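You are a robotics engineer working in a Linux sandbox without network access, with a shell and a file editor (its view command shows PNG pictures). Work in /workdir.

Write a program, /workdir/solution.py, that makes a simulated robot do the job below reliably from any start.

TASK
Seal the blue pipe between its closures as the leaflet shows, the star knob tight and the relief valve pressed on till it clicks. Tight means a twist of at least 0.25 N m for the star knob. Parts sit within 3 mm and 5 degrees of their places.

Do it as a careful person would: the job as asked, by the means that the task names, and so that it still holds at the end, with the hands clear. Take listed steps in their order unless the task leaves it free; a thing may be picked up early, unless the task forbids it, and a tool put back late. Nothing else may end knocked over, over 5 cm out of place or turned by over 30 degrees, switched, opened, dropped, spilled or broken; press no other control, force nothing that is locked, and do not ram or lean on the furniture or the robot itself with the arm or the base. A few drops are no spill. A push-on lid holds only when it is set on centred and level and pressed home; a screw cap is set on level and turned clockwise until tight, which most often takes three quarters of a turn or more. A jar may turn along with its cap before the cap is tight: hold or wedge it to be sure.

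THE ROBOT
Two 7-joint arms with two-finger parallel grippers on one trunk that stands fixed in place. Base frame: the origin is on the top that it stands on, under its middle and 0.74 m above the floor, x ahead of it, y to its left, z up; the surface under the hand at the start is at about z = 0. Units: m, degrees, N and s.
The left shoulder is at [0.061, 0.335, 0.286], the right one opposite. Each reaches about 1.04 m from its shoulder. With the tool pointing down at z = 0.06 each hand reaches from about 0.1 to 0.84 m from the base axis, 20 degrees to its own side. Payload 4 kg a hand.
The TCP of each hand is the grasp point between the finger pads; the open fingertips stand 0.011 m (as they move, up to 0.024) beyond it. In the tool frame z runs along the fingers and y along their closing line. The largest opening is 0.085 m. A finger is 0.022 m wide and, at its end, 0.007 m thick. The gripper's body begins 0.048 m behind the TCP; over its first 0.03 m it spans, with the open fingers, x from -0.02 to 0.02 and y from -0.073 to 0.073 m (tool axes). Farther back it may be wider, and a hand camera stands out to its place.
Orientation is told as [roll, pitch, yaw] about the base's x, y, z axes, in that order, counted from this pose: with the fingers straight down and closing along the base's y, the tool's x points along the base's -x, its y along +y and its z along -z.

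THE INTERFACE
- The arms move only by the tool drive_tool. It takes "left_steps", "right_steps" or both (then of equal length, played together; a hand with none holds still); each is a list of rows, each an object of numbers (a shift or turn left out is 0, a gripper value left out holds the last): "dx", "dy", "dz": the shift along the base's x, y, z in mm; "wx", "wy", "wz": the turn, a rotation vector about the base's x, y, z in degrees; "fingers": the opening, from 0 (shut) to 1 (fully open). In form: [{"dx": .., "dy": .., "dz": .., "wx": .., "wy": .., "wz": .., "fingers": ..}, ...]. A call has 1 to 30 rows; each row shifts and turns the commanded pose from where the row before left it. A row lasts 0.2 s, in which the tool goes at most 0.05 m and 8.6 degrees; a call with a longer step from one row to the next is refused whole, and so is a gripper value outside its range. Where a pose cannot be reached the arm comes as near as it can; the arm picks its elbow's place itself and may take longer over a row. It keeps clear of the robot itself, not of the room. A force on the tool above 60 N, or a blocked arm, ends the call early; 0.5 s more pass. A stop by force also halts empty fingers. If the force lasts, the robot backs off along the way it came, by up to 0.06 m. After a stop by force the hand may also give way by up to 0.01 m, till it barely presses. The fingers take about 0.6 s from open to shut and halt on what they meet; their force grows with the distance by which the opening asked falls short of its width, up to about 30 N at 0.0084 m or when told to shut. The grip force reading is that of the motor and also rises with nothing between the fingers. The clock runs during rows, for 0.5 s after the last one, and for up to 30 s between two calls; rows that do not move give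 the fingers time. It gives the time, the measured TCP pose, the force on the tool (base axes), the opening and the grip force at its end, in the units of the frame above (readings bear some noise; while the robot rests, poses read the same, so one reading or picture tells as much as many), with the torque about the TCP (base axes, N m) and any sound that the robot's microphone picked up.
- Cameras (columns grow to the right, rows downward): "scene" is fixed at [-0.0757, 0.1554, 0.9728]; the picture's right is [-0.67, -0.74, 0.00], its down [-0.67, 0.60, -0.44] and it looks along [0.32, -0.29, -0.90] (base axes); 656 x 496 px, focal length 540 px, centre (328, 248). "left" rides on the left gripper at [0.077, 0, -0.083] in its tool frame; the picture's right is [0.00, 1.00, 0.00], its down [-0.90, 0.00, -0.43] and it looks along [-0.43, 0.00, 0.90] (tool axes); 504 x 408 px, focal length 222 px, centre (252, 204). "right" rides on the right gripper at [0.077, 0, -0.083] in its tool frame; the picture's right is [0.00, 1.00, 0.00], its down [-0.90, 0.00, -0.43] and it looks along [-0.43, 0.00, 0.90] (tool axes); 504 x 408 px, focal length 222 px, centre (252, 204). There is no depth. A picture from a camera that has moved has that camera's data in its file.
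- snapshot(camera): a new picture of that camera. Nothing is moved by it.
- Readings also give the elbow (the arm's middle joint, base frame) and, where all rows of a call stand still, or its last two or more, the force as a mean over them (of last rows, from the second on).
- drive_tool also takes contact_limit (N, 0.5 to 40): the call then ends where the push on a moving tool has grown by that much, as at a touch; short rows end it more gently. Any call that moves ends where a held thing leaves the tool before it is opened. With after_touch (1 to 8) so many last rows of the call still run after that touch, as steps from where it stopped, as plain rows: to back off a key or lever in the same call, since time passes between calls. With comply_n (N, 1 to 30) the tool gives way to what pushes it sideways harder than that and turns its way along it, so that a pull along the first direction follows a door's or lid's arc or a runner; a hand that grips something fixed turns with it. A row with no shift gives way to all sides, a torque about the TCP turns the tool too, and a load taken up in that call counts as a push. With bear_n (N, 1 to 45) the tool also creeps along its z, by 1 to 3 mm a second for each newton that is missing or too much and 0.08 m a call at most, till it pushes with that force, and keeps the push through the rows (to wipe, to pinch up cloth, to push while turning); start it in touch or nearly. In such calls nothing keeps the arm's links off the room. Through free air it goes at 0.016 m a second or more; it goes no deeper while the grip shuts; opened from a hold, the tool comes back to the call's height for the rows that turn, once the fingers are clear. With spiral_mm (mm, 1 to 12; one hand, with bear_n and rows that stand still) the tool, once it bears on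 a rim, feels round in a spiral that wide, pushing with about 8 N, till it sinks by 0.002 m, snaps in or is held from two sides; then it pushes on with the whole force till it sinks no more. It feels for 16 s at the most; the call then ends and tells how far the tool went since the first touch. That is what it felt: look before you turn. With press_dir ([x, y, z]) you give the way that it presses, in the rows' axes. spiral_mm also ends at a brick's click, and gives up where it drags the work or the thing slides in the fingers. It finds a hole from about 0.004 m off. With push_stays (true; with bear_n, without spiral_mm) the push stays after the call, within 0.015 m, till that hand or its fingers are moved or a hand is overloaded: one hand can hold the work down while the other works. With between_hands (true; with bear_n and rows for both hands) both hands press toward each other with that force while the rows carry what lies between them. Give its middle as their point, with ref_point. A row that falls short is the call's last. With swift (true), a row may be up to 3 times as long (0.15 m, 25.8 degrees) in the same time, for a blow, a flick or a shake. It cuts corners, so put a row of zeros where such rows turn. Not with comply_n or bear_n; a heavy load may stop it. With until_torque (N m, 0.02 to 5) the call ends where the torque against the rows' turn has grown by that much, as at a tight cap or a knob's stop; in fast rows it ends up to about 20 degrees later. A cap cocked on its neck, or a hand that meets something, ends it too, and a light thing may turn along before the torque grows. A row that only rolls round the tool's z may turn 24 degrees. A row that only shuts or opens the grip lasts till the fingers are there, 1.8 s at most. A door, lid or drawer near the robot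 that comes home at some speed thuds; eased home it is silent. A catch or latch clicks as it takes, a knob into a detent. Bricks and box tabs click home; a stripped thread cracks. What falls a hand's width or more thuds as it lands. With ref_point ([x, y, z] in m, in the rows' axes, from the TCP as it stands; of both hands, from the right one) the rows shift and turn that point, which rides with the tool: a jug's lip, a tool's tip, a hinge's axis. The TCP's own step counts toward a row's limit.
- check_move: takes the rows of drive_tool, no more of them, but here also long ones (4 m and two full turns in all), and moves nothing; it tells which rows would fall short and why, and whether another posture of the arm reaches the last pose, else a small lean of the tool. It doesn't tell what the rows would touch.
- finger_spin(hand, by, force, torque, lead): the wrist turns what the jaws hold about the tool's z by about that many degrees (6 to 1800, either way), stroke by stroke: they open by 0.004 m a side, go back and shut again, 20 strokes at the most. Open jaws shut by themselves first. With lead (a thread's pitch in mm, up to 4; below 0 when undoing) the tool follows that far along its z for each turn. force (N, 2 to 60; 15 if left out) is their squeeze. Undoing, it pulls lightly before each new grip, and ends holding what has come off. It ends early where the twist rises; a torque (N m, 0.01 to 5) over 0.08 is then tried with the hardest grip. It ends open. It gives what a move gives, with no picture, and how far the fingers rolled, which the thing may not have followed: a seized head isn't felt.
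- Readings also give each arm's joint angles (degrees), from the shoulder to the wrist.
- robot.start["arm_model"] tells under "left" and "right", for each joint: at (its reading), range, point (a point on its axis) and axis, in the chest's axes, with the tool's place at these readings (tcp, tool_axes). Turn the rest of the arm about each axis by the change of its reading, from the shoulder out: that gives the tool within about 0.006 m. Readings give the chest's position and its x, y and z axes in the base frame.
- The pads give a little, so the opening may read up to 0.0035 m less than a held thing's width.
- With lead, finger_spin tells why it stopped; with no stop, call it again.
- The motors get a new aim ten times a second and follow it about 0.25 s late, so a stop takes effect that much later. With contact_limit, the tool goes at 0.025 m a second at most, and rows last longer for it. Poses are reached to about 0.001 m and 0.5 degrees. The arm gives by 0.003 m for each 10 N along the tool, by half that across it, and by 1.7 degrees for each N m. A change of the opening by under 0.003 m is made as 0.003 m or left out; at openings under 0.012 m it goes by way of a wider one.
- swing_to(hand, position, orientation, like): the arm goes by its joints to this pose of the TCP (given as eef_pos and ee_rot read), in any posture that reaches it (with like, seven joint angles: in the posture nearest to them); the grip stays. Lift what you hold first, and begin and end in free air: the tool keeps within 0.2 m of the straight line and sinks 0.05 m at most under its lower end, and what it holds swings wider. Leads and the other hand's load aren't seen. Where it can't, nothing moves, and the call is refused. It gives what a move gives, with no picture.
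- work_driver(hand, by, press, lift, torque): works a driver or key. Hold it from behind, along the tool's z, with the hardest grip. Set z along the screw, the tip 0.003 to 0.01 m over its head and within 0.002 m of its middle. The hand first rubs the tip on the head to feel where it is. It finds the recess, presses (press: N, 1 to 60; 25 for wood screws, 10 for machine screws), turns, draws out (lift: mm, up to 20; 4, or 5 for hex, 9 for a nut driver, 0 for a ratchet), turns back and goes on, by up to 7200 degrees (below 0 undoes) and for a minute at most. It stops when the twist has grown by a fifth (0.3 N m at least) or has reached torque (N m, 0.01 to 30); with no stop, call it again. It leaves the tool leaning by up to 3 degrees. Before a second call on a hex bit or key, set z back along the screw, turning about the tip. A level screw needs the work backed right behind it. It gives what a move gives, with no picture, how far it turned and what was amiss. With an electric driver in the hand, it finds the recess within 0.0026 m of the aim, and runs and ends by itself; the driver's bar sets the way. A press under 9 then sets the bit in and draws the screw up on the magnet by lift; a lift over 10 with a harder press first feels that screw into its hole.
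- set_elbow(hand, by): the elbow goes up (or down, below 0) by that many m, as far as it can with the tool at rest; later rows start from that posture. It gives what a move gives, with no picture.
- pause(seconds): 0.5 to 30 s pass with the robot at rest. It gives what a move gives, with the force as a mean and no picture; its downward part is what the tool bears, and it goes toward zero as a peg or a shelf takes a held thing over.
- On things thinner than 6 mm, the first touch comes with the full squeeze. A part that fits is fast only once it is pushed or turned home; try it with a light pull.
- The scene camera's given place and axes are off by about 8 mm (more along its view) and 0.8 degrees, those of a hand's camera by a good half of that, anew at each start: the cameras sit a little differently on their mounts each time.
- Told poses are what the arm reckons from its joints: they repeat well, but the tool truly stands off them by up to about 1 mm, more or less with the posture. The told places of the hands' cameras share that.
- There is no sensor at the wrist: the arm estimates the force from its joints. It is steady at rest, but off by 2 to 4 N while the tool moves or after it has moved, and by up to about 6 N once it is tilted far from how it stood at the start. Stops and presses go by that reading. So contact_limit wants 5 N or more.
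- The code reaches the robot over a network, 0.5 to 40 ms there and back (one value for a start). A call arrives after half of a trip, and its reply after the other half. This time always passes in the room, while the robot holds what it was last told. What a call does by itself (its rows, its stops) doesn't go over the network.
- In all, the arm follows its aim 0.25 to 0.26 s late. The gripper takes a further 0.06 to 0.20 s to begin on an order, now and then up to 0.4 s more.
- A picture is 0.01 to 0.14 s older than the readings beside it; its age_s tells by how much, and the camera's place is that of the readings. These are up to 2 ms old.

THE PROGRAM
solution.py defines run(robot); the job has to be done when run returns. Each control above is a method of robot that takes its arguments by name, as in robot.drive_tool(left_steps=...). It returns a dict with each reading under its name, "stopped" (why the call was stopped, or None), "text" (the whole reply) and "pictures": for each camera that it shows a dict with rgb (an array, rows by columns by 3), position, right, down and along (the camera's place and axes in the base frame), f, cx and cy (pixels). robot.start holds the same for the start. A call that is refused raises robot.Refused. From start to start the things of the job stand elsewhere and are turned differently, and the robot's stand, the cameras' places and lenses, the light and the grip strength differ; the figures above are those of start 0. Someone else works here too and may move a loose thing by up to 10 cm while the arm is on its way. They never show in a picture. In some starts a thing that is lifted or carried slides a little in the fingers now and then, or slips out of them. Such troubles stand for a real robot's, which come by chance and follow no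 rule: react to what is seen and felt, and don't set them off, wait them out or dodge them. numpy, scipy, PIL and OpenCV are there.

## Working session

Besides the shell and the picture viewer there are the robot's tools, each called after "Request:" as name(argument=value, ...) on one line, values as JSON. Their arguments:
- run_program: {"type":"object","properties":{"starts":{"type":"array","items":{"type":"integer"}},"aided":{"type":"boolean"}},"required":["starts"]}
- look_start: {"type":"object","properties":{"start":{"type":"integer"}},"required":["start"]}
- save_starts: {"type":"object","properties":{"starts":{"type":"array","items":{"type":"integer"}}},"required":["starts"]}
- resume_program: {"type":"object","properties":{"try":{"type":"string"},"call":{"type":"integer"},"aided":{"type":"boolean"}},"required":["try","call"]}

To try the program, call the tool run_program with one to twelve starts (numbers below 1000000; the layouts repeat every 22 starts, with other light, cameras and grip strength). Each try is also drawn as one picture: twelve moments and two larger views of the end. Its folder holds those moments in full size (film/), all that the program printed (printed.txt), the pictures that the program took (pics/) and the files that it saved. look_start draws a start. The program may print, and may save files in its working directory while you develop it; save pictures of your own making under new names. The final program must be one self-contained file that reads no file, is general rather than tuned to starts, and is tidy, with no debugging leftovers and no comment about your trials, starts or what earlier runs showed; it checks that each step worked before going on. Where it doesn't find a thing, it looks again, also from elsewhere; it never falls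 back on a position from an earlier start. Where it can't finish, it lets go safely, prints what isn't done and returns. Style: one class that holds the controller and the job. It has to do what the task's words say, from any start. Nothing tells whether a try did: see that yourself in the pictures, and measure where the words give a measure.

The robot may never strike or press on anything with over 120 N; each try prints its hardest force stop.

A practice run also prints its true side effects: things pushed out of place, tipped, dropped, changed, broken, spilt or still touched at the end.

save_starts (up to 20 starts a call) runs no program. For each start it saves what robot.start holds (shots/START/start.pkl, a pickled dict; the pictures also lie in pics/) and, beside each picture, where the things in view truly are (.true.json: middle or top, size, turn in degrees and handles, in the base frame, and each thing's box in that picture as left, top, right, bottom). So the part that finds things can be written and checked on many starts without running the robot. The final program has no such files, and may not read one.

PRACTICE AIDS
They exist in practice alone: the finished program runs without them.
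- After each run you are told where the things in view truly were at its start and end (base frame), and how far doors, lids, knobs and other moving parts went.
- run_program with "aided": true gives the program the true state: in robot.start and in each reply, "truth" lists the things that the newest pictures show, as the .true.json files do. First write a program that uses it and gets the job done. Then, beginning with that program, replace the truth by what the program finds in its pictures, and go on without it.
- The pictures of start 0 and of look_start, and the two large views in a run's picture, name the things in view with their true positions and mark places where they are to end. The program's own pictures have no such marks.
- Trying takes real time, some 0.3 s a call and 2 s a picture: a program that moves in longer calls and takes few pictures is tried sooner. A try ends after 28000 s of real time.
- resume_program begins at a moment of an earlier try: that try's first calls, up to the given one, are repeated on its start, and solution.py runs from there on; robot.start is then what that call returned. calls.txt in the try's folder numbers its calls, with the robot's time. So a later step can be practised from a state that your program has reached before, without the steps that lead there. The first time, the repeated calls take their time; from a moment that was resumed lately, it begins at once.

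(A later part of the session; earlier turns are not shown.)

```bash
cd /workdir; cat src/c_see.py; sed -n 1,200p src/a_head.py
```

```text
    # Seeing

    def calibrate(self, hand, view):
        """Finds the hand camera's pose in the tool frame from where the open jaws show in its pictures."""
        tool, mount = self.rotation(hand), self.mounts[hand]
        told = Bag(**{**vars(view), "origin": (view.origin - self.position(hand)) @ tool, "axes": view.axes @ tool})
        if not mount.pictures:
            mount.origin, mount.axes = told.origin, told.axes
        if self.width(hand) < FULL_OPENING - 0.001 or len(mount.pictures) > 7:
            return
        mount.pictures.append(view.rgb)
        told.rgb = np.mean(mount.pictures, 0)
        points, normals = (x[::2] for x in outline(told, OPEN_JAWS, np.zeros(3), np.eye(3)))
        shifts = block(*[np.arange(-14, 14.1, 1.4)] * 3)
        pixels = project(told, shifts[:, None] + points)
        dark = cv2.GaussianBlur(likeness(told.rgb, "dark"), (0, 0), 1.2)
        drops = (sample(dark, pixels - 1.5 * normals) - sample(dark, pixels + 1.5 * normals)).clip(0, 1).sum(1)
        starts = [shifts[number] for number in np.argsort(-drops)[:5]]
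        jaws = max((fit(told, [OPEN_JAWS], start, np.eye(3), [0.01] * 6, reaches=(5, 3, 2, 2))
                    for start in starts), key=lambda found: found.quality * found.shown)
        mount.origin, mount.axes = (told.origin - jaws.centre) @ jaws.turn, told.axes @ jaws.turn

    def develop(self, camera, picture):
        """A picture with its corrected camera, its colours and the places where the robot stands in the way."""
        view = Bag(origin=np.array(picture["position"]), focal=picture["f"], rgb=balanced(picture["rgb"]), doubt=0.02,
                   axes=np.array([picture["right"], picture["down"], picture["along"]]),
                   middle=np.array([picture["cx"], picture["cy"]]) - 0.5)
        view.like = {colour: likeness(view.rgb, colour) for colour in BLOB_LEVELS}
        view.cover = np.full(view.rgb.shape[:2], np.inf, np.float32)
        if camera in HANDS:
            self.calibrate(camera, view)
            tcp, tool, mount = self.position(camera), self.rotation(camera), self.mounts[camera]
            view.origin, view.axes, view.doubt = tcp + tool @ mount.origin, mount.axes @ tool.T, 0.004
            cover(view, [tcp + piece @ tool.T for piece in hand_pieces(self.width(camera))], 0)
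        balls = [(np.add(start, share * np.subtract(end, start)), radius)
                 for start, end, radius in TRUNK for share in np.linspace(0, 1, 16)]
        for hand, arm in self.arms.items():
            centres, radii = self.balls(hand, self.joints(hand)[None], self.width(hand))
            balls += list(zip(centres[0], radii))[:14 if hand == camera else None]
            balls += [(arm.shoulder * (1, 1, share), 0.05) for share in np.linspace(0, 1, 8)]
        cover(view, [np.maximum(centre + radius * BALL, (-9, -9, 0)) for centre, radius in balls])
        return view

    def look(self, camera, picture=None):
        """Takes a picture and brings what is known of the bench up to date."""
        view = self.develop(camera, picture or self.robot.snapshot(camera=camera)["pictures"][camera])
        self.notice_leaflet(view)
        if self.leaflet:
            cover(view, [self.leaflet.centre + LEAFLET_SHEET @ self.leaflet.turn.T])
            self.notice_wall(view)
        if self.held and self.held.hand == camera:
            self.notice_held(view)
        self.notice_plate(view)
        view.known_plate, view.fallen = self.plate, self.fallen
        self.notice_parts(view)
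        return view

    def notice_leaflet(self, view):
        """Finds the leaflet's stand, which the arms have to keep clear of, by the pattern of its drawings."""
        if self.leaflet and self.leaflet.error < 0.006:
            return
        found = match(view, LEAFLET_MARKS, self.random)
        if found.score > 4:
            found.error = uncertainty(view, found.centre) + 0.03 / found.score
            if not self.leaflet or found.error < self.leaflet.error:
                self.leaflet = found

    def notice_wall(self, view):
        """Gathers evidence for the line behind the leaflet where the bench top meets the wall's dark rail."""
        if not self.wall:
            yaws, depths = (x.ravel() for x in np.meshgrid(np.arange(-25, 25.1, 1), np.arange(0.18, 0.42, 0.006)))
            turns = self.leaflet.turn @ turned(yaws)
            self.wall = Bag(turns=turns, feet=self.leaflet.centre + depths[:, None] * turns[:, :, 1], views=0,
                            scores=-10 * depths - np.abs(yaws) / 10)
        wall = self.wall
        if wall.views < 10:
            line = wall.feet[:, None] + np.linspace(-0.9, 0.9, 91)[:, None] * wall.turns[:, None, :, 0]
            for gap in (0.008, 0.022):
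                bench, rail = (line + side * gap * wall.turns[:, None, :, 1] for side in (-1, 1))
                rises = np.diff([sample(view.like["black"], project(view, x)) for x in (bench, rail)], axis=0)[0]
                wall.scores += ((rises - 0.5).clip(0, 1) * visible(view, bench) * visible(view, rail)).sum(1)
            wall.centre, wall.turn = wall.feet[wall.scores.argmax()], wall.turns[wall.scores.argmax()]
            wall.views += 1

    def rig_pieces(self):
        """Convex pieces of the rod and of the parts that are already in their places."""
        pieces = [self.plate.centre + lathe((5, 20), (5, 187), x=1000 * ROD.x, sides=8) @ self.plate.turn.T]
        for step in self.seated:
            place = self.place(step)
            pieces.append(place.centre + 1.04 * step.kind.corners @ place.turn.T)
        return pieces

    def notice_plate(self, view):
        """Follows the base plate by its edges, holes, nipple and rod, or finds it anew by its marks."""
        stacked = max([PLATE_TOP] + [step.foot + step.kind.length for step in self.seated if step.post is ROD])
        rod = body(None, lathe((4, min(1000 * stacked + 6, 183)), (4, 184), (3, 187), x=1000 * ROD.x))
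        bodies, guesses = PLATE_BODIES + [NIPPLE_BODY, rod], []
        if self.plate:
            cover(view, self.rig_pieces())
            if np.linalg.norm(view.origin - self.on_post(ROD, ROD.top)) < 0.08:  # Too near to be found in the picture.
                bodies.remove(rod)
            guesses.append(fit(view, bodies, self.plate.centre, self.plate.turn, [0.005, 0.005, 0, 0, 0, 0.05]))
        marked = None if guesses and guesses[0].quality > 0.45 else match(view, PLATE_MARKS, self.random)
        if marked and marked.score > 1.4:
            found = fit(view, bodies, marked.centre, marked.turn, [0.01, 0.01, 0, 0, 0, 0.1])
            well_known = self.plate and self.plate.error < 0.005
            if not well_known or found.quality > 0.5 and np.linalg.norm(found.centre - self.plate.centre) < 0.15:
                guesses.append(found)
        best = max(guesses, key=lambda guess: guess.quality * guess.shown ** 0.5, default=None)
        if best and best.quality * best.shown ** 0.5 > 0.36:
            best.error = uncertainty(view, best.centre) / best.shown
            if best.quality < 0.55 and not (self.plate and best is guesses[0]):
                best.error += 0.005
            if self.supersedes(best, self.plate):
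                self.plate = best

    @staticmethod
    def supersedes(new, old):
        """Whether a new sighting is about as exact as the old one, or shows that the thing was moved."""
        if not old or new.error < max(1.3 * old.error, 0.002):
            return True
        return np.linalg.norm(new.centre - old.centre) > 2 * new.error

    def on_bench(self, point, fallen=False):
        """Whether a loose part can be there. Only one that fell can be on the base plate."""
        if min(np.linalg.norm((point - arm.shoulder) * FLAT) for arm in self.arms.values()) > 0.85:
            return False
        if self.wall and not -0.95 < (point - self.wall.centre) @ self.wall.turn[:, 1] < -0.02:
            return False
        if on_plate(self.plate, point):
            return fallen and np.linalg.norm(point - self.on_post(NIPPLE, point[2])) > 0.015
        return True

    def missing(self, kind):
        """How many parts of this kind must still be somewhere on the bench."""
        return kind.count - sum(step.kind is kind for step in self.seated) - bool(self.held and self.held.kind is kind)

    def notice_parts(self, view):
        """Recognises the coloured patches, and follows or forgets the parts that no patch accounts for."""
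        found, free = [], ~np.isfinite(view.cover)
        for colour in BLOB_LEVELS:
            kinds = [kind for kind in PARTS if kind.colour == colour and self.missing(kind)]
            for blob in blobs(view, colour, free) if kinds else ():
                middle = centroid(blob).tolist()
                if not any(cv2.pointPolygonTest(thing.blob, middle, False) > 0 for thing in found
                           if thing.kind.colour == colour or thing.kind is PIPE):
                    thing = recognise(view, blob, kinds, self.loose)
                    if thing and thing.credit > 0.5 and self.on_bench(thing.centre, thing.kind in self.fallen):
                        thing.blob = blob
                        found.append(thing)
        cover(view, [thing.centre + thing.kind.corners @ thing.turn.T for thing in found if thing.kind.alike])
        kept = []
        for old in self.loose:
            new = next((thing for thing in found if same_spot(old, thing)), None)
            if not new:
                new = measure(view, old)
                new.lead = old.lead
                if new.credit < (0.28 if old.kind in self.fallen and new.shown > 0.9 else 0.4):
                    if new.quality > 0.3 or new.shown < 0.7 or new.error > max(2 * old.error, 0.008):
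                        kept.append(old)
                    continue
                found.append(new)
            if not self.supersedes(new, old):
                found = [old if thing is new else thing for thing in found]
        for thing in found:
            thing.view = view
        self.loose = []
        for thing in sorted(found + kept, key=lambda thing: 10 * thing.error - thing.credit):
            if self.missing(thing.kind) and not any(same_spot(thing, other) for other in self.loose):
                self.loose.append(thing)

    def believed(self, kind):
        """The most credible sightings of a kind of part, no more than there can be."""
        return [thing for thing in self.loose if thing.kind is kind][:self.missing(kind)]
"""Assembles the pipe pressure test rig in the order of its leaflet.

Parts are found by colour and measured by fitting their outlines to single pictures. The arms travel above
everything on the bench and come down only along straight lines that were checked for clearance.
Lengths are in metres, except in the tables of shapes, which are in millimetres.
"""
from contextlib import suppress
from itertools import product

import cv2
import numpy as np
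from scipy.spatial.transform import Rotation


class Bag:
    """A record of named values."""

    def __init__(self, **values):
        vars(self).update(values)


class Setback(Exception):
    """A step did not work out and has to be begun again."""


class NoWay(Setback):
    """An arm cannot travel to a posture. Nothing has been touched."""


# Geometry

UP = np.array([0.0, 0.0, 1.0])
FLAT = np.array([1.0, 1.0, 0.0])


def unit(vectors):
    return vectors / np.maximum(np.linalg.norm(vectors, axis=-1, keepdims=True), 1e-12)


def turned(yaw, pitch=0.0, roll=0.0):
    return Rotation.from_euler("xyz", np.stack(np.broadcast_arrays(roll, pitch, yaw), -1), degrees=True).as_matrix()


def heading(vector):
    return np.degrees(np.arctan2(vector[1], vector[0]))


def angle_between(one, other):
    return np.degrees(np.arccos(np.clip(one @ other, -1, 1)))


def levelled(axis, rotation):
    """The rotation nearest to this one that points the axis straight up."""
    normal = np.cross(rotation @ axis, UP)
    return Rotation.from_rotvec(unit(normal) * angle_between(rotation @ axis, UP), degrees=True).as_matrix() @ rotation


def from_segment(points, start, end):
    span = np.subtract(end, start) + 1e-9
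    share = np.clip(((points - start) * span).sum(-1) / (span * span).sum(-1), 0, 1)
    return np.linalg.norm(points - start - share[..., None] * span, axis=-1)


def lathe(*profile, x=0.0, y=0.0, sides=36):
    """Corners of a convex turned shape, from (radius, height) pairs."""
    angles = np.pi / 2 + np.arange(sides) * 2 * np.pi / sides
    return np.vstack([np.c_[x + r * np.cos(angles), y + r * np.sin(angles), np.full(sides, z)]
                      for r, z in profile]) / 1000


def block(xs, ys, zs):
    return np.stack(np.meshgrid(xs, ys, zs), -1).reshape(-1, 3) / 1000


def body(colour, *pieces, kind="solid"):
    """Convex pieces whose joint outline shows in pictures; other kinds are a "bore" and single "edges"."""
    return Bag(colour=colour, pieces=pieces, kind=kind)


def drum(centre, axis, radius, length):
    """The signed distance from a cylinder, as a function of points."""
    def distance(points):
        along = (points - centre) @ axis
        across = np.sqrt(np.maximum(((points - centre) ** 2).sum(-1) - along ** 2, 0)) - radius
        along = np.abs(along) - length / 2
        return np.hypot(np.maximum(along, 0), np.maximum(across, 0)) + np.minimum(np.maximum(along, across), 0)
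    return distance


def wedge(pose, faces):
    """The signed distance from a convex solid with faces (nx, ny, nz, offset), as a function of points."""
    faces = np.array(faces, float)
    return lambda points: ((points - pose.centre) @ (pose.turn @ faces[:, :3].T) - faces[:, 3]).max(-1)


# The robot

HANDS = ("left", "right")
OTHER = {"left": "right", "right": "left"}
WITHOUT_PADS, WITH_PADS = slice(38), slice(52)  # Which of an arm's balls have to keep clear of an obstacle.
FINGERS_DOWN = np.diag([-1.0, 1.0, -1.0])
FULL_OPENING = 0.085
PAD_HALF_WIDTH = 0.011
LEVERS = np.array([0.5, 0.55, 0.4, 0.45, 0.25, 0.3, 0.08])  # About how far each joint moves the hand per radian.
# The trunk as capsules (start, end, radius), and the edges of an open finger in the tool frame.
TRUNK = [((0, 0, 0), (0, 0, 0.02), 0.06), ((-0.09, 0, 0.09), (0.055, 0, 0.09), 0.036),
         ((0, 0, 0.1), (-0.165, 0, 0.71), 0.03), ((-0.13, -0.07, 0.82), (-0.13, 0.07, 0.82), 0.09)]
OPEN_FINGER = np.reshape([
    (-10.73, 42.6, -23.99, -10.67, 42.6, 4.99), (-5.44, 42.6, 10.9, 5.75, 42.6, 10.88),
    (10.42, 42.56, 8.31, 9.91, 48.82, 9.19), (7.06, 55.92, -4.81, 7.03, 56, -21.31),
    (10.72, 25.1, -53.58, 10.35, 33.68, -43.54), (10.38, 8.45, -48.41, 10.27, 14.87, -48.35),
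    (10.39, 1.34, -50.16, 10.37, 6.84, -48.67), (10.56, 15.25, -49.05, 10.47, 15.28, -50.49),
    (8.15, 16.93, -50.02, 7.84, 20.6, -51.7), (7.4, 60.95, -31.31, 7.39, 66.32, -33.28),
    (8.52, 20.55, -52.23, 8.25, 22.91, -54.25)], (-1, 2, 3)) / 1000
OPEN_JAWS = body("dark", *OPEN_FINGER, *OPEN_FINGER[:, ::-1] * (1, -1, 1), kind="edges")


def pointing(yaw, tilt, roll=0.0):
    """The tool's rotation, counted from the fingers pointing straight down."""
    return turned(yaw, tilt, roll) @ FINGERS_DOWN


def fingertip(width):
    """How far the fingers reach beyond the TCP at this opening."""
    return 0.011 + 0.92 * (np.sqrt(0.0572 ** 2 - (width / 2 - 0.0047) ** 2) - 0.0429)


def toe(rotation, half_width):
    """The lowest point of the shut fingers, in the tool frame."""
    return np.array([half_width * np.clip(-rotation[2, 0] / 0.1, -1, 1), 0, fingertip(0)])


def hand_balls(width):
    """Balls (x, y, z, radius) that fill the hand in the tool frame: those of the pads, and all others."""
    tip, half = fingertip(width), width / 2
    pad = [(x, half + 0.0035, tip - back, 0.0045) for x in (-0.007, 0.007) for back in (0.004, 0.016, 0.03)]
    pad += [(0, half + 0.007, tip - 0.024, 0.008)]
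    side = [(0, half + 0.012, tip - 0.046, 0.016), (0, half + 0.016, tip - 0.064, 0.018), (0, 0.046, -0.075, 0.02),
            (0, 0.014, -0.068, 0.02), (0.05, 0.024, -0.172, 0.026), (-0.043, 0.008, -0.091, 0.016),
            (-0.043, 0.008, -0.107, 0.016)]
    middle = [(0.082, 0, -0.096, 0.02), (0.055, 0, -0.112, 0.012), (0.022, 0, -0.105, 0.017),
              (-0.022, 0, -0.105, 0.017), (0, 0, -0.122, 0.042), (0, 0, -0.16, 0.043), (0, 0, -0.2, 0.043),
              (0, 0, -0.24, 0.043), (0, 0, -0.275, 0.048), (0, 0, -0.31, 0.054)]
    mirror = (1, -1, 1, 1)
    return np.vstack([pad, np.multiply(pad, mirror)]), np.vstack([side, np.multiply(side, mirror), middle])


def hand_pieces(width):
    """Convex pieces of the hand, in the tool frame, that stand in its own camera's picture."""
    tip, half = 1000 * fingertip(width), 500 * width
    pad = block((-11, 11), (half, half + 13), (tip - 38, tip))
    link = np.vstack([block((-14, 14), (half, half + 26), tip - 40), block((-19, 19), (12, 66), -66)])
    return [pad, link, pad * (1, -1, 1), link * (1, -1, 1), block((-20, 20), (-45, 45), (-70, -50))]


# The things of the job

def part(name, colour, radius, length, *pieces, bore=(), pitches=(0, 90), usual=1, spins=(0,), count=1, alike=False,
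         underside=None):
    """A round part about its z axis. It rests at one of the pitches, mostly the first; alike ends may be swapped.

    Its underside may be marked by a coloured ring, which shows once that side faces the camera well enough.
    """
    bodies = [body(colour, *pieces)] + [body(colour, *bore, kind="bore")] * bool(bore)
    return Bag(name=name, colour=colour, radius=radius / 1000, length=length / 1000, bodies=bodies,
               corners=np.vstack(pieces), pitches=pitches, usual=usual, spins=spins, count=count, alike=alike,
               slender=length > 2 * radius, underside=underside)


SEAL = part("seal", "black", 20, 16, lathe((20, -8), (20, 0)), lathe((15.7, 0), (15.7, 6), (14, 8)),
            bore=(lathe((11.7, -8)), lathe((12, 8))), pitches=(0, 180, 90), usual=2, count=2)
CORE = part("filler core", "cream", 10.5, 114, lathe((10.5, -57), (10.5, 56), (9.5, 57)), alike=True)
PIPE = part("pipe", "blue", 20, 120, lathe((20, -60), (20, 60)), alike=True)
CLOSURE = part("top closure", "red", 26, 20, lathe((26, -10), (26, 9), (25, 10)), pitches=(0, 90, 180),
               underside=Bag(colour="dark", circles=[lathe((radius, -9)) for radius in (19.5, 20.5, 21.5)],
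                             beside=lathe((16, -6)), facing=0.3))
KNOB = part("star knob", "black", 19, 23, lathe((16.3, -1), (16.3, 9.4), (14.4, 11.5)), lathe((9, -11.5), (9, 0)),
            *(lathe((7.5, -1), (7.5, 9.4), (5.6, 11.5), x=-11.9, sides=16) @ turned(72 * lobe) for lobe in range(5)),
            pitches=(0, 53, 90, 180), spins=(0, 24, 48),
            underside=Bag(colour="brass", circles=[lathe((7, -11.5)), lathe((6, -8))], beside=lathe((14, 0)),
                          facing=-0.2))
VALVE = part("relief valve", "brass", 11, 40, lathe((9.9, -20), (11.2, -18.7), (11.2, -7.3), (9.9, -6)),
             lathe((8.7, -10), (8.7, 14)), lathe((9.5, 10), (10.8, 11.3), (10.8, 18.7), (9.5, 20)),
             pitches=(0, 90, 180), usual=2)
PEG = part("peg", "blue", 30, 8, lathe((30, -4), (30, 4)), pitches=(0,))
PIN = (0.005, 0.058)  # Radius and length of a cylinder about the peg's middle that takes in its pin.
PARTS = (SEAL, PEG, CORE, PIPE, CLOSURE, KNOB, VALVE)

ROD = Bag(x=-0.022, radius=0.004, top=0.187)
NIPPLE = Bag(x=0.058, radius=0.01, top=0.04)
PLATE_TOP = 0.02
PLATE_FACES = [(1, 0, 0, 0.08), (-1, 0, 0, 0.08), (0, 1, 0, 0.045), (0, -1, 0, 0.045), (0, 0, 1, PLATE_TOP)]
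PLATE_HOLES = [(x, y) for x in (-70, 70) for y in (-35, 35)]
PLATE_BODIES = [body("black", *(lathe((4, 20), x=x, y=y, sides=16) for x, y in PLATE_HOLES)),
                body(None, block((-79.5, 79.5), (-44.5, 44.5), 19))]
NIPPLE_BODY = body("brass", lathe((10, 20), (10, 26), x=58, sides=6), lathe((5, 26), (5, 38), (3.5, 40), x=58))
PLATE_MARKS = [("brass", lathe((0, 28), x=58, sides=1)[0], lathe((22, 28), x=58, sides=8))] + [
    ("black", lathe((0, 20), x=x, y=y, sides=1)[0], lathe((7.5, 20), x=x, y=y, sides=8)) for x, y in PLATE_HOLES]

LEAFLET_LEAN = turned(0, 0, 60)
```

```bash
cd /workdir; sed -n 200,600p src/a_head.py
```

```text
LEAFLET_LEAN = turned(0, 0, 60)
LEAFLET_FACES = [(1, 0, 0, 0.21), (-1, 0, 0, 0.21), (0, 1, 0, 0.193), (*LEAFLET_LEAN[:, 2], 0), (0, 0, 1, 0.265)]
LEAFLET_SHEET = block(np.linspace(-210, 210, 8), np.linspace(0, 305, 6), 0) @ LEAFLET_LEAN.T
LEAFLET_MARKS = [(colour, LEAFLET_LEAN @ (x, y, 0) / 1000, lathe((ring, 0), x=x, y=y, sides=8) @ LEAFLET_LEAN.T)
                 for colour, x, y, ring in [
                     ("red", -51, 138, 26), ("red", 50, 105, 26), ("red", -11, 172, 16), ("red", -109, 70, 18),
                     ("blue", -109, 42, 22), ("blue", 148, 232, 22), ("blue", 120, 140, 28), ("blue", -154, 104, 24),
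                     ("brass", 147, 42, 18), ("brass", 155, 140, 18), ("black", -154, 140, 22),
                     ("black", 50, 141, 20), ("black", -51, 226, 24), ("black", -113, 172, 16),
                     ("black", 92, 172, 16), ("black", -11, 262, 16), ("black", -155, 199, 24),
                     ("black", 85, 42, 28)]]
SHELVED_FACES = [(0, -1, 0, 0.15), (0, 0, 1, 0.18)]  # The strip along the wall where bottles and boxes stand.


# The steps and how their parts are held

CLUTTER = 0.205  # Nothing loose is higher than this.
CRUISE = 0.235  # Hands and their loads travel at least this high.
STANDOFF = 0.08  # The hands wait this far apart before and after one takes a part from the other.
TIGHTENING_TORQUE = 0.45
AROUND = np.vstack([np.zeros(3), turned([0, 180, 60, 240, 120, 300])[:, :, 0]])
SLANTS = (0, -15, 15, -30, 30, -38, 38, -45, 45, -55, 55, -65, 65)  # Below 0, the hand's camera is on the low side.
LYING_SLANTS = (90, -90, 75, -75, 105, -105)
NUDGING_TILTS = (0, -20, 20, -40, 40)
# What may have become of a part between the pads: it stayed, it slid down, or it swivelled.
SLIPS = [Bag(drop=0, swivel=0, spread=(0.0002, 0.0007, 0.0002, 0.01, 0.004), reaches=(4, 3), doubt=0)] + [
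    Bag(drop=drop, swivel=0, spread=(0.0005, 0.0007, 0.002, 0.01, 0.02), reaches=(8, 4, 3), doubt=0.07)
    for drop in (0.002, 0.007, 0.013)] + [
    Bag(drop=0, swivel=swivel, spread=(0.004, 0.0007, 0.002, 0.01, 0.2), reaches=(16, 8, 4, 3), doubt=0.15)
    for swivel in (0, -30, 30)]


def task(name, kind, post, foot, width, low, deep=0, proud=0, play=0, rim=0, flipped=False, force=10, slants=SLANTS):
    """A step of the leaflet.

    The part's foot ends at this height, and stands proud of it until it is turned or pressed home. It has this play
    on its post, and may have to go into a socket whose rim is at this height.
    It is held where it has this width, the fingers this low above its foot and this deep past its axis.
    """
    return Bag(name=name, kind=kind, post=post, foot=foot / 1000, rest=(foot + proud) / 1000, width=width / 1000,
               low=low / 1000, deep=deep / 1000, play=play / 1000, rim=rim / 1000, turn=turned(0, 180 * flipped),
               force=force, slants=slants, squeeze=(width - 7) / 1000 if kind is SEAL else 0)


STEPS = [task("lower seal", SEAL, ROD, foot=20, width=31.4, low=8.5, play=7, rim=24.5, slants=(-38, -45, -55, -65)),
         task("filler core", CORE, ROD, foot=20, width=21, low=98, deep=8),
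         task("pipe", PIPE, ROD, foot=28, width=40, low=100, deep=8, play=5),
         task("upper seal", SEAL, ROD, foot=140, width=40, low=9.5, play=7, flipped=True),
         task("top closure", CLOSURE, ROD, foot=152, width=52, low=5),
         task("star knob", KNOB, ROD, foot=172, width=36, low=10, proud=7, force=6, slants=(0,)),
         task("relief valve", VALVE, NIPPLE, foot=28, width=21.4, low=26, proud=5.5)]


def inverted(step):
    """The step as it would be for its part upside down."""
    if step.kind is SEAL:
        return next(other for other in STEPS if other.kind is SEAL and other is not step)
    return Bag(**{**vars(step), "turn": turned(0, 180), "low": 0.003 if step.kind is KNOB else step.low})


def lies(turn):
    """Whether a part that is turned so rests on its side."""
    return abs(turn[2, 2]) < 0.9


def hold_for(step, hand, slant, lying=False):
    """The part's pose in the tool frame at which the tool has this slant once the part is upright.

    A slender part that is lying is taken so that the fingers clear the bench.
    """
    kind, tip, upright = step.kind, fingertip(step.width), pointing(0, slant)
    if lying and kind.slender:
        sine, cosine = np.abs(upright[2, [2, 0]])
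        anchor = np.array([0, 0, tip - min((kind.radius - 0.002 - PAD_HALF_WIDTH * sine) / cosine, 0.008)])
        height = kind.length - 0.014
    else:
        anchor = np.array([0 if step.deep else -0.008 * np.clip(slant / 20, -1, 1), 0, tip - step.deep])
        lowest = min(upright[2] @ (x, 0, tip) for x in (-PAD_HALF_WIDTH, PAD_HALF_WIDTH))
        height = step.low + upright[2] @ anchor - lowest
    return Bag(hand=hand, centre=anchor + (kind.length / 2 - height) * upright[2], turn=upright.T @ step.turn)


def stances(thing, top, slant):
    """The tool's rotations for taking a thing whose top points this way with such a slant.

    An upright star knob is taken with one lobe on one pad and two on the other.
    """
    if not lies(thing.turn):
        return pointing(heading(thing.turn[:, 0]) + np.arange(90, 450, 36 if thing.kind is KNOB else 15), slant)
    tilts = slant + np.array([1, -1]) * angle_between(top, UP)
    return pointing(heading(top) + np.array([0, 180]), tilts)[np.abs(tilts) < 58]


def righted(hold, goal, rotation):
    """The tool's rotation nearest to this one at which the held part stands or lies as at the goal."""
    axis = hold.turn[:, 2]
    return levelled(unit(axis * axis[2] - UP) if lies(goal.turn) else axis * goal.turn[2, 2], rotation)


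def on_spot(kind, spot, turn):
    """The pose of a part that rests so on the bench."""
    return Bag(kind=kind, centre=spot - (kind.corners @ turn[2]).min() * UP, turn=turn)


# Pictures

# The logarithms of red over green and of green over blue, and the levels of likeness at which patches are cut out.
TINTS = {"red": (1.0, 0.26), "blue": (-0.3, -0.32), "cream": (0.09, 0.23), "brass": (0.23, 0.7)}
BLOB_LEVELS = {"blue": (0.25, 0.55), "cream": (0.5,), "red": (0.4,), "brass": (0.55,), "black": (0.85, 1.3, 1.8)}
BALL = unit(block((-1, 0, 1), (-1, 0, 1), (-1, 0, 1))) * 1.05


def balanced(rgb):
    """The picture scaled so that the bench top is about (1, 1, 1)."""
    rgb = rgb.astype(np.float32) + 4
    some = rgb[::4, ::4].reshape(-1, 3)
    some = some[some.mean(1) >= np.median(some.mean(1))]
    tints, cast = np.log(some / some.mean(1, keepdims=True)), np.zeros(3)
    for spread in (0.2, 0.1, 0.05, 0.05):
        weights = np.exp(-((tints - cast) ** 2).sum(1) / spread ** 2) + 1e-12
        cast = weights @ tints / weights.sum()
    white = np.exp(cast) * np.average(some.mean(1), weights=weights)
    return cv2.GaussianBlur(rgb / white.astype(np.float32), (0, 0), 0.6)


def likeness(rgb, colour):
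    """How much each pixel is of this colour: about 0 for the bench top, about 1 for the part."""
    logs = np.log(rgb)
    tint = logs[..., :2] - logs[..., 1:]
    if colour in ("dark", "black"):
        return -logs.mean(-1) / 0.6 - 2 * np.linalg.norm(tint, axis=-1) * (colour == "black")
    typical = np.array(TINTS[colour], np.float32)
    typical /= typical @ typical
    share, aside = tint @ typical, np.abs(tint[..., 0] * typical[1] - tint[..., 1] * typical[0])
    return np.clip(np.minimum(share - aside, 3 - share), 0, 1)


def project(view, points):
    local = (points - view.origin) @ view.axes.T
    return (local[..., :2] / np.maximum(local[..., 2:], 1e-3) * view.focal + view.middle).clip(-9000, 9000)


def at_height(view, pixel, height):
    """The point at this height that the pixel shows."""
    ray = np.append((pixel - view.middle) / view.focal, 1) @ view.axes
    return view.origin + ray * (height - view.origin[2]) / min(ray[2], -0.02)


def sample(image, pixels, mode=cv2.INTER_LINEAR):
    flat = pixels.reshape(len(pixels), -1, 2).astype(np.float32)
    values = cv2.remap(image, flat, None, mode, borderMode=cv2.BORDER_REPLICATE)
    return values.reshape(pixels.shape[:-1] + image.shape[2:])


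def cover(view, pieces, farthest=np.inf):
    """Notes that these convex pieces hide whatever lies beyond them."""
    for corners in pieces:
        distance = min(np.linalg.norm(corners - view.origin, axis=1).max(), farthest)
        corners = corners[(corners - view.origin) @ view.axes[2] > 0.008]
        if len(corners) > 2:
            polygon = cv2.convexHull(np.rint(project(view, corners)).astype(np.int32))
            (left, top), (right, bottom) = polygon.min((0, 1)).clip(0), (polygon.max((0, 1)) + 1).clip(0)
            window = view.cover[top:bottom, left:right]
            if window.size:
                shade = cv2.fillConvexPoly(window.copy(), polygon - np.int32([left, top]), float(distance))
                np.minimum(window, shade, out=window)


def visible(view, points):
    pixels = project(view, points)
    inside = np.all((pixels > 2) & (pixels < np.array(view.cover.shape[::-1]) - 3), -1)
    return inside & (np.linalg.norm(points - view.origin, axis=-1) <= sample(view.cover, pixels, cv2.INTER_NEAREST))


def blobs(view, colour, free):
    """Convex outlines of the patches of one colour."""
    for level in BLOB_LEVELS[colour]:
        mask = ((view.like[colour] > level) & free).astype(np.uint8)
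        for line in cv2.findContours(mask, cv2.RETR_LIST, cv2.CHAIN_APPROX_SIMPLE)[0]:
            if cv2.contourArea(line, True) < -8:
                yield cv2.convexHull(np.vstack([line + shift for shift in 0.45 * BALL[:, :2]]).astype(np.float32))


def centroid(polygon):
    moments = cv2.moments(polygon)
    return np.array([moments["m10"], moments["m01"]]) / max(moments["m00"], 1e-9)


def outline(view, shape, centre, turn):
    """Points on the outline of a body in space, and the outward direction at each in the picture."""
    rings = []
    for piece in shape.pieces:
        corners = centre + piece @ turn.T
        if shape.kind != "edges":
            order = cv2.convexHull(project(view, corners).astype(np.float32), returnPoints=False)[:, 0]
            corners = corners[np.append(order, order[0])]
        pixels = project(view, corners)
        sides = np.diff(pixels, axis=0)
        normals = unit(sides[:, ::-1] * (1, -1))
        ends = np.append(0, np.cumsum(np.linalg.norm(sides, axis=1)))
        count = 12 if shape.kind == "edges" else int(np.clip(ends[-1] / 2.5, 8, 120))
        stops = (np.arange(count) + 0.5) / count * ends[-1]
        rings.append(Bag(points=np.stack([np.interp(stops, ends, values) for values in corners.T], 1),
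                         outward=normals[np.searchsorted(ends, stops).clip(1, len(normals)) - 1],
                         normals=normals, offsets=(pixels[:-1] * normals).sum(1)))
    points, outward = np.vstack([ring.points for ring in rings]), np.vstack([ring.outward for ring in rings])
    owner = np.repeat(np.arange(len(rings)), [len(ring.points) for ring in rings])
    keep, pixels = np.ones(len(points), bool), project(view, points)
    for number, ring in enumerate(rings if shape.kind != "edges" else ()):
        inside = (pixels @ ring.normals.T - ring.offsets).max(1) < 0
        keep &= (owner == number) | (inside == (shape.kind == "bore"))
    return points[keep], outward[keep] * (-1 if shape.kind == "bore" else 1)


def edges(view, colour, pixels, normals, reach):
    """How far along each normal the colour ends, and how clearly it does."""
    steps = np.arange(-reach - 2, reach + 2.1, 0.5)
    rays = pixels[:, None] + normals[:, None] * steps[:, None]
    sideways = 0.7 * normals[:, None, ::-1] * (1, -1)
    rgb = (sample(view.rgb, rays + sideways) + sample(view.rgb, rays - sideways)) / 2
    slope = np.linalg.norm(rgb[:, 2:] - rgb[:, :-2], axis=2)
    if colour is None:
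        drop = np.clip(slope[:, 3:-3] / rgb[:, 4:-4].mean(2) / 0.12, 0, 1)
    else:
        like = likeness(rgb, colour)
        if colour == "blue":  # Its sheen leaves little colour at the pipe's dark rim.
            like = np.clip(likeness(rgb, "dark"), like, np.minimum(5 * like, 1))
        if colour == "black":  # The star knob has a hub of brass.
            like = np.maximum(like, likeness(rgb, "brass"))
        drop = np.clip(like[:, :-8] - like[:, 8:], 0, 1)
    rows = np.arange(len(pixels))[:, None]
    best = (slope[:, 3:-3] * drop * np.exp(-(steps[4:-4] / reach) ** 2 / 2)).argmax(1)[:, None]
    near = best + np.arange(7)
    peak = np.maximum(slope[rows, near] - 0.6 * slope[rows, near].max(1, keepdims=True), 0) + 1e-9
    return (peak * steps[near + 1]).sum(1) / peak.sum(1), np.clip(2 * drop[rows, best][:, 0] - 0.4, 0, 1)


def fit(view, bodies, centre, turn, spread, frame=np.eye(3), reaches=(5, 3, 2), floor=-np.inf):
    """Moves the bodies until their outline, as far as it is above the floor, lies on the picture's edges.

    The spread tells how far they may be expected to shift along (m) and turn about (rad) the frame's axes.
    A seventh unknown takes up the blur that makes dark things look thinner.
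    """
    prior = np.eye(7) / 0.4
    prior[:6, :6] = np.kron(np.eye(2), frame.T) / np.maximum(spread, 1e-6)[:, None]
    prior, moved = prior.T @ prior, np.zeros(7)
    for reach in reaches:
        rows, total = [], 0
        for shape in bodies:
            points, normals = outline(view, shape, centre, turn)
            total += len(points)
            shown = visible(view, points) & (points[:, 2] > floor) if len(points) else np.zeros(0, bool)
            if shown.any():
                points, normals = points[shown], normals[shown]
                pixels, depth = project(view, points), (points - view.origin) @ view.axes[2:].T
                rate = np.c_[normals * view.focal, -((pixels - view.middle) * normals).sum(1)] @ view.axes / depth
                gaps, trust = edges(view, shape.colour, pixels, normals, reach)
                rows.append(np.c_[rate, np.cross(points - centre, rate), np.ones(len(rate)), gaps - moved[6], trust])
        if not rows:
            return Bag(centre=centre, turn=turn, quality=0.0, shown=0.0)
        rows, step = np.vstack(rows), np.zeros(7)
        rates, gaps, trust = rows[:, :7], rows[:, 7], rows[:, 8]
        for scale in reach * np.array([1, 0.5, 0.3, 0.3]):
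            weighted = rates.T * trust / (1 + ((gaps - rates @ step) / scale) ** 2)
            step = np.linalg.solve(weighted @ rates + prior, weighted @ gaps - prior @ moved)
        moved += step
        centre, turn = centre + step[:3], Rotation.from_rotvec(step[3:6]).as_matrix() @ turn
    agreement = trust * np.exp(-((gaps - rates @ step) / 0.9) ** 2)
    return Bag(centre=centre, turn=turn, quality=agreement.sum() / (len(gaps) + 2), shown=len(gaps) / total)


def spotted(view, marks, centres, yaws):
    """For each pose on the bench, how many of the marks stand out from the ring around them."""
    turns, score = turned(yaws), np.zeros(len(yaws))
    for colour, middle, ring in marks:
        points = centres[:, None] + np.vstack([middle, ring]) @ turns.transpose(0, 2, 1)
        like = sample(view.like[colour], project(view, points))
        contrast = like[:, 0] - np.sort(like[:, 1:], 1)[:, -3]
        score += np.where(visible(view, points[:, 0]), np.clip(2 * contrast, 0, 1.2) - 0.2, 0)
    return score


def match(view, marks, random):
    """The best pose on the bench for a pattern of marks, taking each coloured patch for one of them."""
    best, yaws = Bag(score=0.0), np.arange(0.0, 360.0, 2.0)
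    for colour in {mark[0] for mark in marks} & {"red", "brass"}:
        for blob in blobs(view, colour, view.cover > 0):
            for middle in (mark[1] for mark in marks if mark[0] == colour):
                spot = at_height(view, centroid(blob), middle[2])
                if np.linalg.norm(spot) < 1.2:
                    centres = spot - turned(yaws) @ middle
                    scores = spotted(view, marks, centres, yaws)
                    if scores.max() > best.score:
                        best = Bag(score=scores.max(), centre=centres[scores.argmax()], yaw=yaws[scores.argmax()])
    if best.score > 0:
        size = np.mean([np.linalg.norm(ring - middle, axis=1).mean() for _, middle, ring in marks])
        centres = best.centre + 0.25 * size * random.normal(size=(600, 3)) * FLAT
        yaws = best.yaw + 100 * size * random.normal(size=600)
        scores = spotted(view, marks, centres, yaws)
        top = np.argsort(-scores)[:12]
        best = Bag(score=scores.max(), centre=centres[top].mean(0), turn=turned(yaws[top].mean()))
    return best


def on_plate(plate, point):
    """Whether the point lies over the base plate."""
    return bool(plate) and wedge(plate, PLATE_FACES[:4])(point) < 0


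def resting(view, kind, blob, turn, floor=None):
    """The part put down so that it covers the patch, and how well it does. One that fell may be on the base plate."""
    if floor is None:
        raised = kind in view.fallen and resting(view, kind, blob, turn, PLATE_TOP)
        return raised if raised and on_plate(view.known_plate, raised.centre) else resting(view, kind, blob, turn, 0)
    corners = kind.corners @ turn.T
    pixel = aim = centroid(blob)
    for _ in range(2):
        centre = at_height(view, pixel, floor - corners[:, 2].min())
        polygon = cv2.convexHull(project(view, centre + corners).astype(np.float32))
        pixel = pixel + aim - centroid(polygon)
    shared = cv2.intersectConvexConvex(blob, polygon)[0]
    overlap = shared / (cv2.contourArea(blob) + cv2.contourArea(polygon) - shared)
    return Bag(kind=kind, centre=centre, turn=turn, overlap=overlap)


def rests(view, kind, blob):
    """The ways in which a part may rest to make this patch."""
    if kind is CORE:
        guess = resting(view, kind, blob, np.eye(3), PEG.length)
        around = project(view, guess.centre * FLAT + lathe((21, 8), sides=12))
        if np.median(sample(view.like[PEG.colour], around)) > 0.2:
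            return [guess]
    guesses = []
    for pitch in kind.pitches if resting(view, kind, blob, np.eye(3)).overlap > 0.15 else ():
        yaws = range(0, 360, 30) if pitch % 90 else [0]
        if pitch == 90:
            yaw = max(range(0, 180, 15), key=lambda a: resting(view, kind, blob, turned(a, 90)).overlap)
            yaws = [yaw] if kind.alike else [yaw, yaw + 180]
        guesses += [resting(view, kind, blob, turned(yaw, pitch) @ turned(spin))
                    for yaw, spin in product(yaws, kind.spins)]
    return guesses


def uncertainty(view, point):
    """How far off a point on the bench may be that is placed by this picture."""
    sight = point - view.origin
    return view.doubt * (sight @ sight) / max(-sight[2] - 0.03, 0.005)


def ring_shows(view, thing):
    """How clearly (from -1 to 1) the ring on the part's underside shows, or 0 if it is not expected to."""
    ring = thing.kind.underside
    if not ring or unit(thing.centre - view.origin) @ thing.turn[:, 2] < ring.facing:
        return 0
    points = thing.centre + np.array([ring.beside, *ring.circles]) @ thing.turn.T
    like = likeness(sample(view.rgb, project(view, points)), ring.colour)
    return np.clip(np.median(like[1:].max(0) - like[0]) / 0.15 - 1.3, -1, 1)


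def measure(view, thing):
    """Fits a resting part to the picture. An unusual rest is believed less readily, unless the part has fallen."""
    kind, pitch = thing.kind, round(angle_between(thing.turn[:, 2], UP))
    roll, spin = 0.5 * (kind is KNOB and pitch == 90), 0.3 * (kind is KNOB or lies(thing.turn))
    found = fit(view, kind.bodies, thing.centre, thing.turn, [0.01, 0.01, 0, roll, 0, spin],
                turned(heading(thing.turn[:, 2])))
    found.kind, found.error = kind, uncertainty(view, found.centre) / max(found.shown, 0.1) ** 2
    unusual = pitch not in kind.pitches[:kind.usual] and kind not in view.fallen
    found.credit = found.quality * (found.shown ** 0.5 + 0.4 * ring_shows(view, found)) - 0.12 * unusual
    return found


def same_rest(one, other):
    """Whether two sightings show the same kind of part with its axis the same way."""
    agreement = one.turn[:, 2] @ other.turn[:, 2]
    return one.kind is other.kind and (abs(agreement) if one.kind.alike else agreement) > 0.8


def same_spot(one, other):
    """Whether two sightings are too near each other to be of different things."""
    reach = min(one.error + other.error + one.kind.radius, 0.06) if one.kind.colour == other.kind.colour else 0.015
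    return np.linalg.norm(one.centre - other.centre) < reach


def recognise(view, blob, kinds, known):
    """The part that explains a patch best. The lead that it has over its rivals is handed on between pictures."""
    guesses = [guess for kind in kinds for guess in rests(view, kind, blob)]
    least = max([0.62] + [guess.overlap - 0.15 for guess in guesses])
    found = [measure(view, guess) for guess in guesses if guess.overlap >= least]
    found += [measure(view, old) for old in known if old.kind in kinds and any(same_spot(old, new) for new in found)]
    for thing in found:
        thing.lead = thing.credit + max((old.lead for old in known if same_spot(old, thing) and same_rest(old, thing)),
                                        default=0)
    best = max(found, key=lambda thing: thing.lead, default=None)
    if best:
        best.lead = min([0.15] + [best.lead - rival.lead for rival in found if not same_rest(rival, best)])
    return best
```

```bash
cd /workdir; cat dev/mk.sh dev/inject.py dev/show.sh; cat dev/z_debug.py 2>/dev/null || cat src/z_debug.py; cat dev/ed.py; cat dev/replay.py; ls runs/037_start56 runs/037_start73
```

```text
#!/bin/bash
cd /workdir; cat src/[a-e]_*.py > solution.py
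[ "$1" = final ] || python3 dev/inject.py
python3 -c "import ast;ast.parse(open('/workdir/solution.py').read())" && awk 'length>120{print FILENAME": "FNR" too long"}' src/*.py
s=open('/workdir/solution.py').read()
def after(a,b):
    global s
    assert s.count(a)==1,a
    s=s.replace(a,a+b)
after('''        best = max(guesses, key=lambda guess: guess.quality * guess.shown ** 0.5, default=None)
''','''        view.guesses, view.plate = guesses, best if best and best.quality * best.shown ** 0.5 > 0.36 else None
''')
after('''        centre, turn = (found.centre - found.turn @ pivot - tcp) @ tool, tool.T @ found.turn
''','''        view.held, view.tries, view.hold = found, tries, Bag(centre=centre, turn=turn, old=Bag(**vars(held)))
''')
open('/workdir/solution.py','w').write(s+open('/workdir/dev/z_debug.py').read())
#!/bin/bash
# show.sh run from-time to-time [width]
r=$(ls -d /workdir/runs/*${1}* | tail -1); echo $r
grep -v '^         [* ]*[a-z]\|joints \[' $r/printed.txt | sed "s/'//g; s/stopped in row \([0-9]*\) ([a-z ]*): the force on the tool changed by as much as was asked; the commanded pose now lies on the row.*got/TOUCH \1/; s/  */ /g" | awk -v a="${2:-0}" -v b="${3:-1e9}" '$1+0>0{t=$1+0} t>=a&&t<=b' | cut -c1-${4:-230}


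# ---- debug
import time as _time
np.set_printoptions(precision=1, suppress=True, linewidth=200)
_NAMES={'seal':'pipe seal','filler core':'filler core','pipe':'test pipe','top closure':'top closure','star knob':'star knob','relief valve':'relief valve'}
import pickle as _pickle
_LOG=[]
def _wrap(name, after=None, before=None):
    old=getattr(PipeTestJob,name)
    def new(s,*a,**k):
        if before: before(s,*a,**k)
        try: r=old(s,*a,**k)
        except Setback:
            if name=='call': after(s,None,*a,**k)
            raise
        if after: after(s,r,*a,**k)
        return r
    setattr(PipeTestJob,name,new)
def _call(s,r,control,**k):
    st=s.state; hand=k.get('hand') or ('left' if 'left_steps' in k else 'right')
    snd=[l for l in st['text'].split('\n') if not any(l.startswith(x) for x in('left_','right_','chest','time_s','left joints','right joints'))]
    rows=k.get(hand+'_steps'); what=control if not rows else 'drive %dx%s %s'%(len(rows),{a:round(b,2) for a,b in rows[0].items() if abs(b)>.005 or a=='fingers'},{a:b for a,b in k.items() if 'steps' not in a} or '')
    dev=' dev%.0f'%np.abs(np.array(k['like'])-st[hand+'_joint angles']).max() if 'like' in k else ''
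    print('   %6.1f %s %s%s ->'%(st['time_s'],hand[0],what,dev),1000*s.position(hand),st[hand+'_ee_rot'],'F',st[hand+'_contact_force'],'w',round(1000*s.width(hand),1),st[hand+'_grip_force'],snd or '')
_wrap('call',_call)
_n=[0]; _V=[0]
def _err(c,name):
    T=[x for x in _LOG[-1]['truth'] or [] if x['name']==name]
    if not T: return ''
    x=min(T,key=lambda x:np.linalg.norm(c-x['centre'])); return ' e%s'%(1000*(c-x['centre']))+(' T%d'%x['tilt'] if x.get('tilt',0)%180 else '')
def _look(s,camera,picture=None):
    truth=s.robot.start.get('truth')
    if picture is None:
        r=s.robot.snapshot(camera=camera); picture=r['pictures'][camera]; truth=r.get('truth'); _n[0]+=1
    import copy
    _LOG.append(dict(cam=camera,n=_n[0],state={k:v for k,v in s.state.items() if k not in('pictures','truth','arm_model')},pic={k:v for k,v in picture.items() if k!='rgb'},truth=truth,
        held=s.held and dict(kind=s.held.kind.name,hand=s.held.hand,centre=s.held.centre,turn=s.held.turn,tc=s.held.centre,tt=s.held.turn),seated=len(s.seated),plate=s.plate and (s.plate.centre,s.plate.turn)))
    t=_time.process_time(); v=_old_look(s,camera,picture); out=[]
    if camera in HANDS: _LOG[-1]['mount']=(s.mounts[camera].origin,s.mounts[camera].axes)
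    err=_err
    if v.plate: out.append('plate q%.2f s%.2f u%.1f %s yaw%.1f%s'%(v.plate.quality,v.plate.shown,1000*v.plate.error,1000*v.plate.centre[:2],heading(v.plate.turn[:,0]),err(v.plate.centre+.0935*UP,'bottom closure')))
    else: out.append('noplate %s'%[(round(float(g.quality),2),round(g.shown,2)) for g in v.guesses])
    if s.held and s.held.hand==camera:
        h=s.held; out.append('HELD q%s s%.2f d%s r%s%s'%([round(float(x),2) for x in np.reshape([x.quality for x in v.tries],(7,-1)).max(1)],v.held.shown,1000*(v.hold.centre-v.hold.old.centre),np.degrees(np.cross(v.hold.old.turn[:,2],v.hold.turn[:,2])),err(s.position(camera)+s.rotation(camera)@v.hold.centre,_NAMES[h.kind.name]))+(' ADOPT' if h.centre is v.hold.centre else '')+' now'+err(s.position(camera)+s.rotation(camera)@h.centre,_NAMES[h.kind.name]))
    print('   LOOK %d %s %.1fs'%(_n[0],camera,_time.process_time()-t),' | '.join(out))
    if not s.held: print('        ',' | '.join('%s%s%s p%d q%.2f l%.2f u%.1f%s'%('*' if getattr(x,'view',0) is v else '',x.kind.name.split()[-1],(1000*x.centre[:2]).round(),angle_between(x.turn[:,2],UP),x.credit,x.lead,1000*x.error,err(x.centre,_NAMES.get(x.kind.name)) if getattr(x,'view',0) is v else '') for x in s.loose))
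    _V[0]=v
    return v
_old_look=PipeTestJob.look; PipeTestJob.look=_look
def _plan(s,r,step,thing,goal,*a):
    if not hasattr(thing,"error") or not goal or goal.centre[2]<step.foot or not hasattr(goal,"turn") or hasattr(goal,"kind"): return
    print('  PLAN',step.name,1000*thing.centre,'none' if not r else '%s cost %.2f pick %.2f drop %.2f tilt %.0f slant %.0f'%(r.hold.hand,r.cost,r.pick.cost,r.drop.cost,angle_between(r.pick.rotation[:,2],-UP),angle_between(r.drop.rotation[:,2],-UP)),r and np.degrees(r.pick.path[0]))
_wrap('plan',_plan)
_wrap('assemble',before=lambda s,step:print('STEP',step.name,s.state['time_s']))
_wrap('lower',lambda s,r,step,*a:print('      foot %.1f (rest %.1f)'%(1000*s.foot_height(),1000*step.rest)))
_wrap('settle',lambda s,r,hand,*a:print('      joints',np.degrees(s.joints(hand))))
_wrap('inspect',lambda s,r,step,*a:print('      SEAT %s foot %.1f (rest %.1f, home %.1f) q%.2f s%.2f'%(step.name,1000*r.foot,1000*step.rest,1000*step.foot,r.quality,r.shown),1000*(r.centre-s.place(step).centre)[:2],'tilt %.0f'%angle_between(r.turn[:,2],step.turn[:,2]),_err(r.centre,_NAMES[step.kind.name])))
_run=run
def run(robot):
    try: _run(robot)
    finally: _pickle.dump(dict(log=_LOG,start={k:v for k,v in robot.start.items() if k!='pictures'}),open('log.pkl','wb'))
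import glob
def sub(a,b):
    fs=[f for f in glob.glob('/workdir/src/*.py') if a in open(f).read()]
    assert len(fs)==1,(a,fs)
    s=open(fs[0]).read(); assert s.count(a)==1,(a,s.count(a)); open(fs[0],'w').write(s.replace(a,b))
def between(a,b,new):
    fs=[f for f in glob.glob('/workdir/src/*.py') if a in open(f).read()]
    assert len(fs)==1,(a,fs)
    s=open(fs[0]).read(); i=s.index(a); j=s.index(b,i); open(fs[0],'w').write(s[:i]+new+s[j:])
from off import *
def replay(run,upto=None,g=None):
    L=pickle.load(open(run+'/log.pkl','rb')); fs=sorted(glob.glob(run+'/pics/*.png'))
    fs=[run+'/pics/000_%s.png'%c for c in('scene','left','right')]+[f for f in fs if '/000_' not in f]
    assert len(fs)==len(L['log']),(len(fs),len(L['log']))
    job=g['PipeTestJob'](Fake(L['start'])); Bag=g['Bag']
    for e,f in zip(L['log'],fs):
        e['file']=f; e['pic']['rgb']=cv2.imread(f)[...,::-1].copy(); job.state=e['state']; job.seated=g['STEPS'][:e['seated']]
        h=e['held']
        job.held=h and Bag(hand=h['hand'],centre=h['centre'],turn=h['turn'],step=g['STEPS'][e['seated']],kind=g['STEPS'][e['seated']].kind,width=job.width(h['hand']))
        if h: job.loose=[t for t in job.loose if not(t.kind is job.held.kind and np.linalg.norm((t.centre-job.position(h['hand']))[:2])<.04)]
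        v=job.look(e['cam'],e['pic'])
        yield job,e,v
        if e['n']==upto: return
runs/037_start56:
calls.txt
film
film.png
pics
printed.txt
solution.py

runs/037_start73:
calls.txt
film
film.png
pics
printed.txt
solution.py
```

```bash
cd /workdir; dev/mk.sh; cut -c1-260 runs/037_start56/calls.txt | head -90
```

```text
1 4.1 s swing_to
2 4.1 s snapshot
3 7.0 s swing_to
4 8.1 s swing_to
5 9.5 s swing_to
6 9.5 s snapshot
7 13.6 s swing_to
8 15.3 s swing_to
9 16.0 s drive_tool
10 19.3 s swing_to
11 22.6 s swing_to
12 25.8 s swing_to
13 29.1 s swing_to
14 29.1 s snapshot
15 31.1 s drive_tool
16 31.1 s snapshot
17 32.9 s drive_tool
18 34.0 s drive_tool
19 34.0 s snapshot
20 37.2 s drive_tool
21 37.2 s snapshot
22 38.5 s drive_tool
23 41.6 s drive_tool
24 41.7 s snapshot
25 43.7 s swing_to
26 44.8 s drive_tool
27 44.8 s snapshot
28 46.8 s swing_to
29 51.5 s swing_to
30 56.1 s swing_to
31 56.1 s snapshot
32 56.8 s snapshot
33 62.7 s swing_to
34 65.1 s swing_to
35 65.8 s drive_tool
36 69.7 s swing_to
37 73.6 s swing_to
38 73.6 s snapshot
39 75.9 s drive_tool
40 75.9 s snapshot
41 78.1 s drive_tool
42 79.2 s drive_tool
43 79.3 s snapshot
44 82.6 s drive_tool
45 82.6 s snapshot
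46 84.3 s drive_tool
47 87.4 s drive_tool
48 87.4 s snapshot
49 89.6 s drive_tool
50 93.7 s swing_to
51 95.5 s swing_to
52 97.0 s swing_to
53 98.8 s swing_to
54 99.8 s drive_tool
55 100.7 s drive_tool
56 100.7 s snapshot
57 102.7 s snapshot
58 104.8 s snapshot
59 107.0 s snapshot
60 109.0 s snapshot
61 111.5 s snapshot
62 113.8 s snapshot
63 114.4 s snapshot
```

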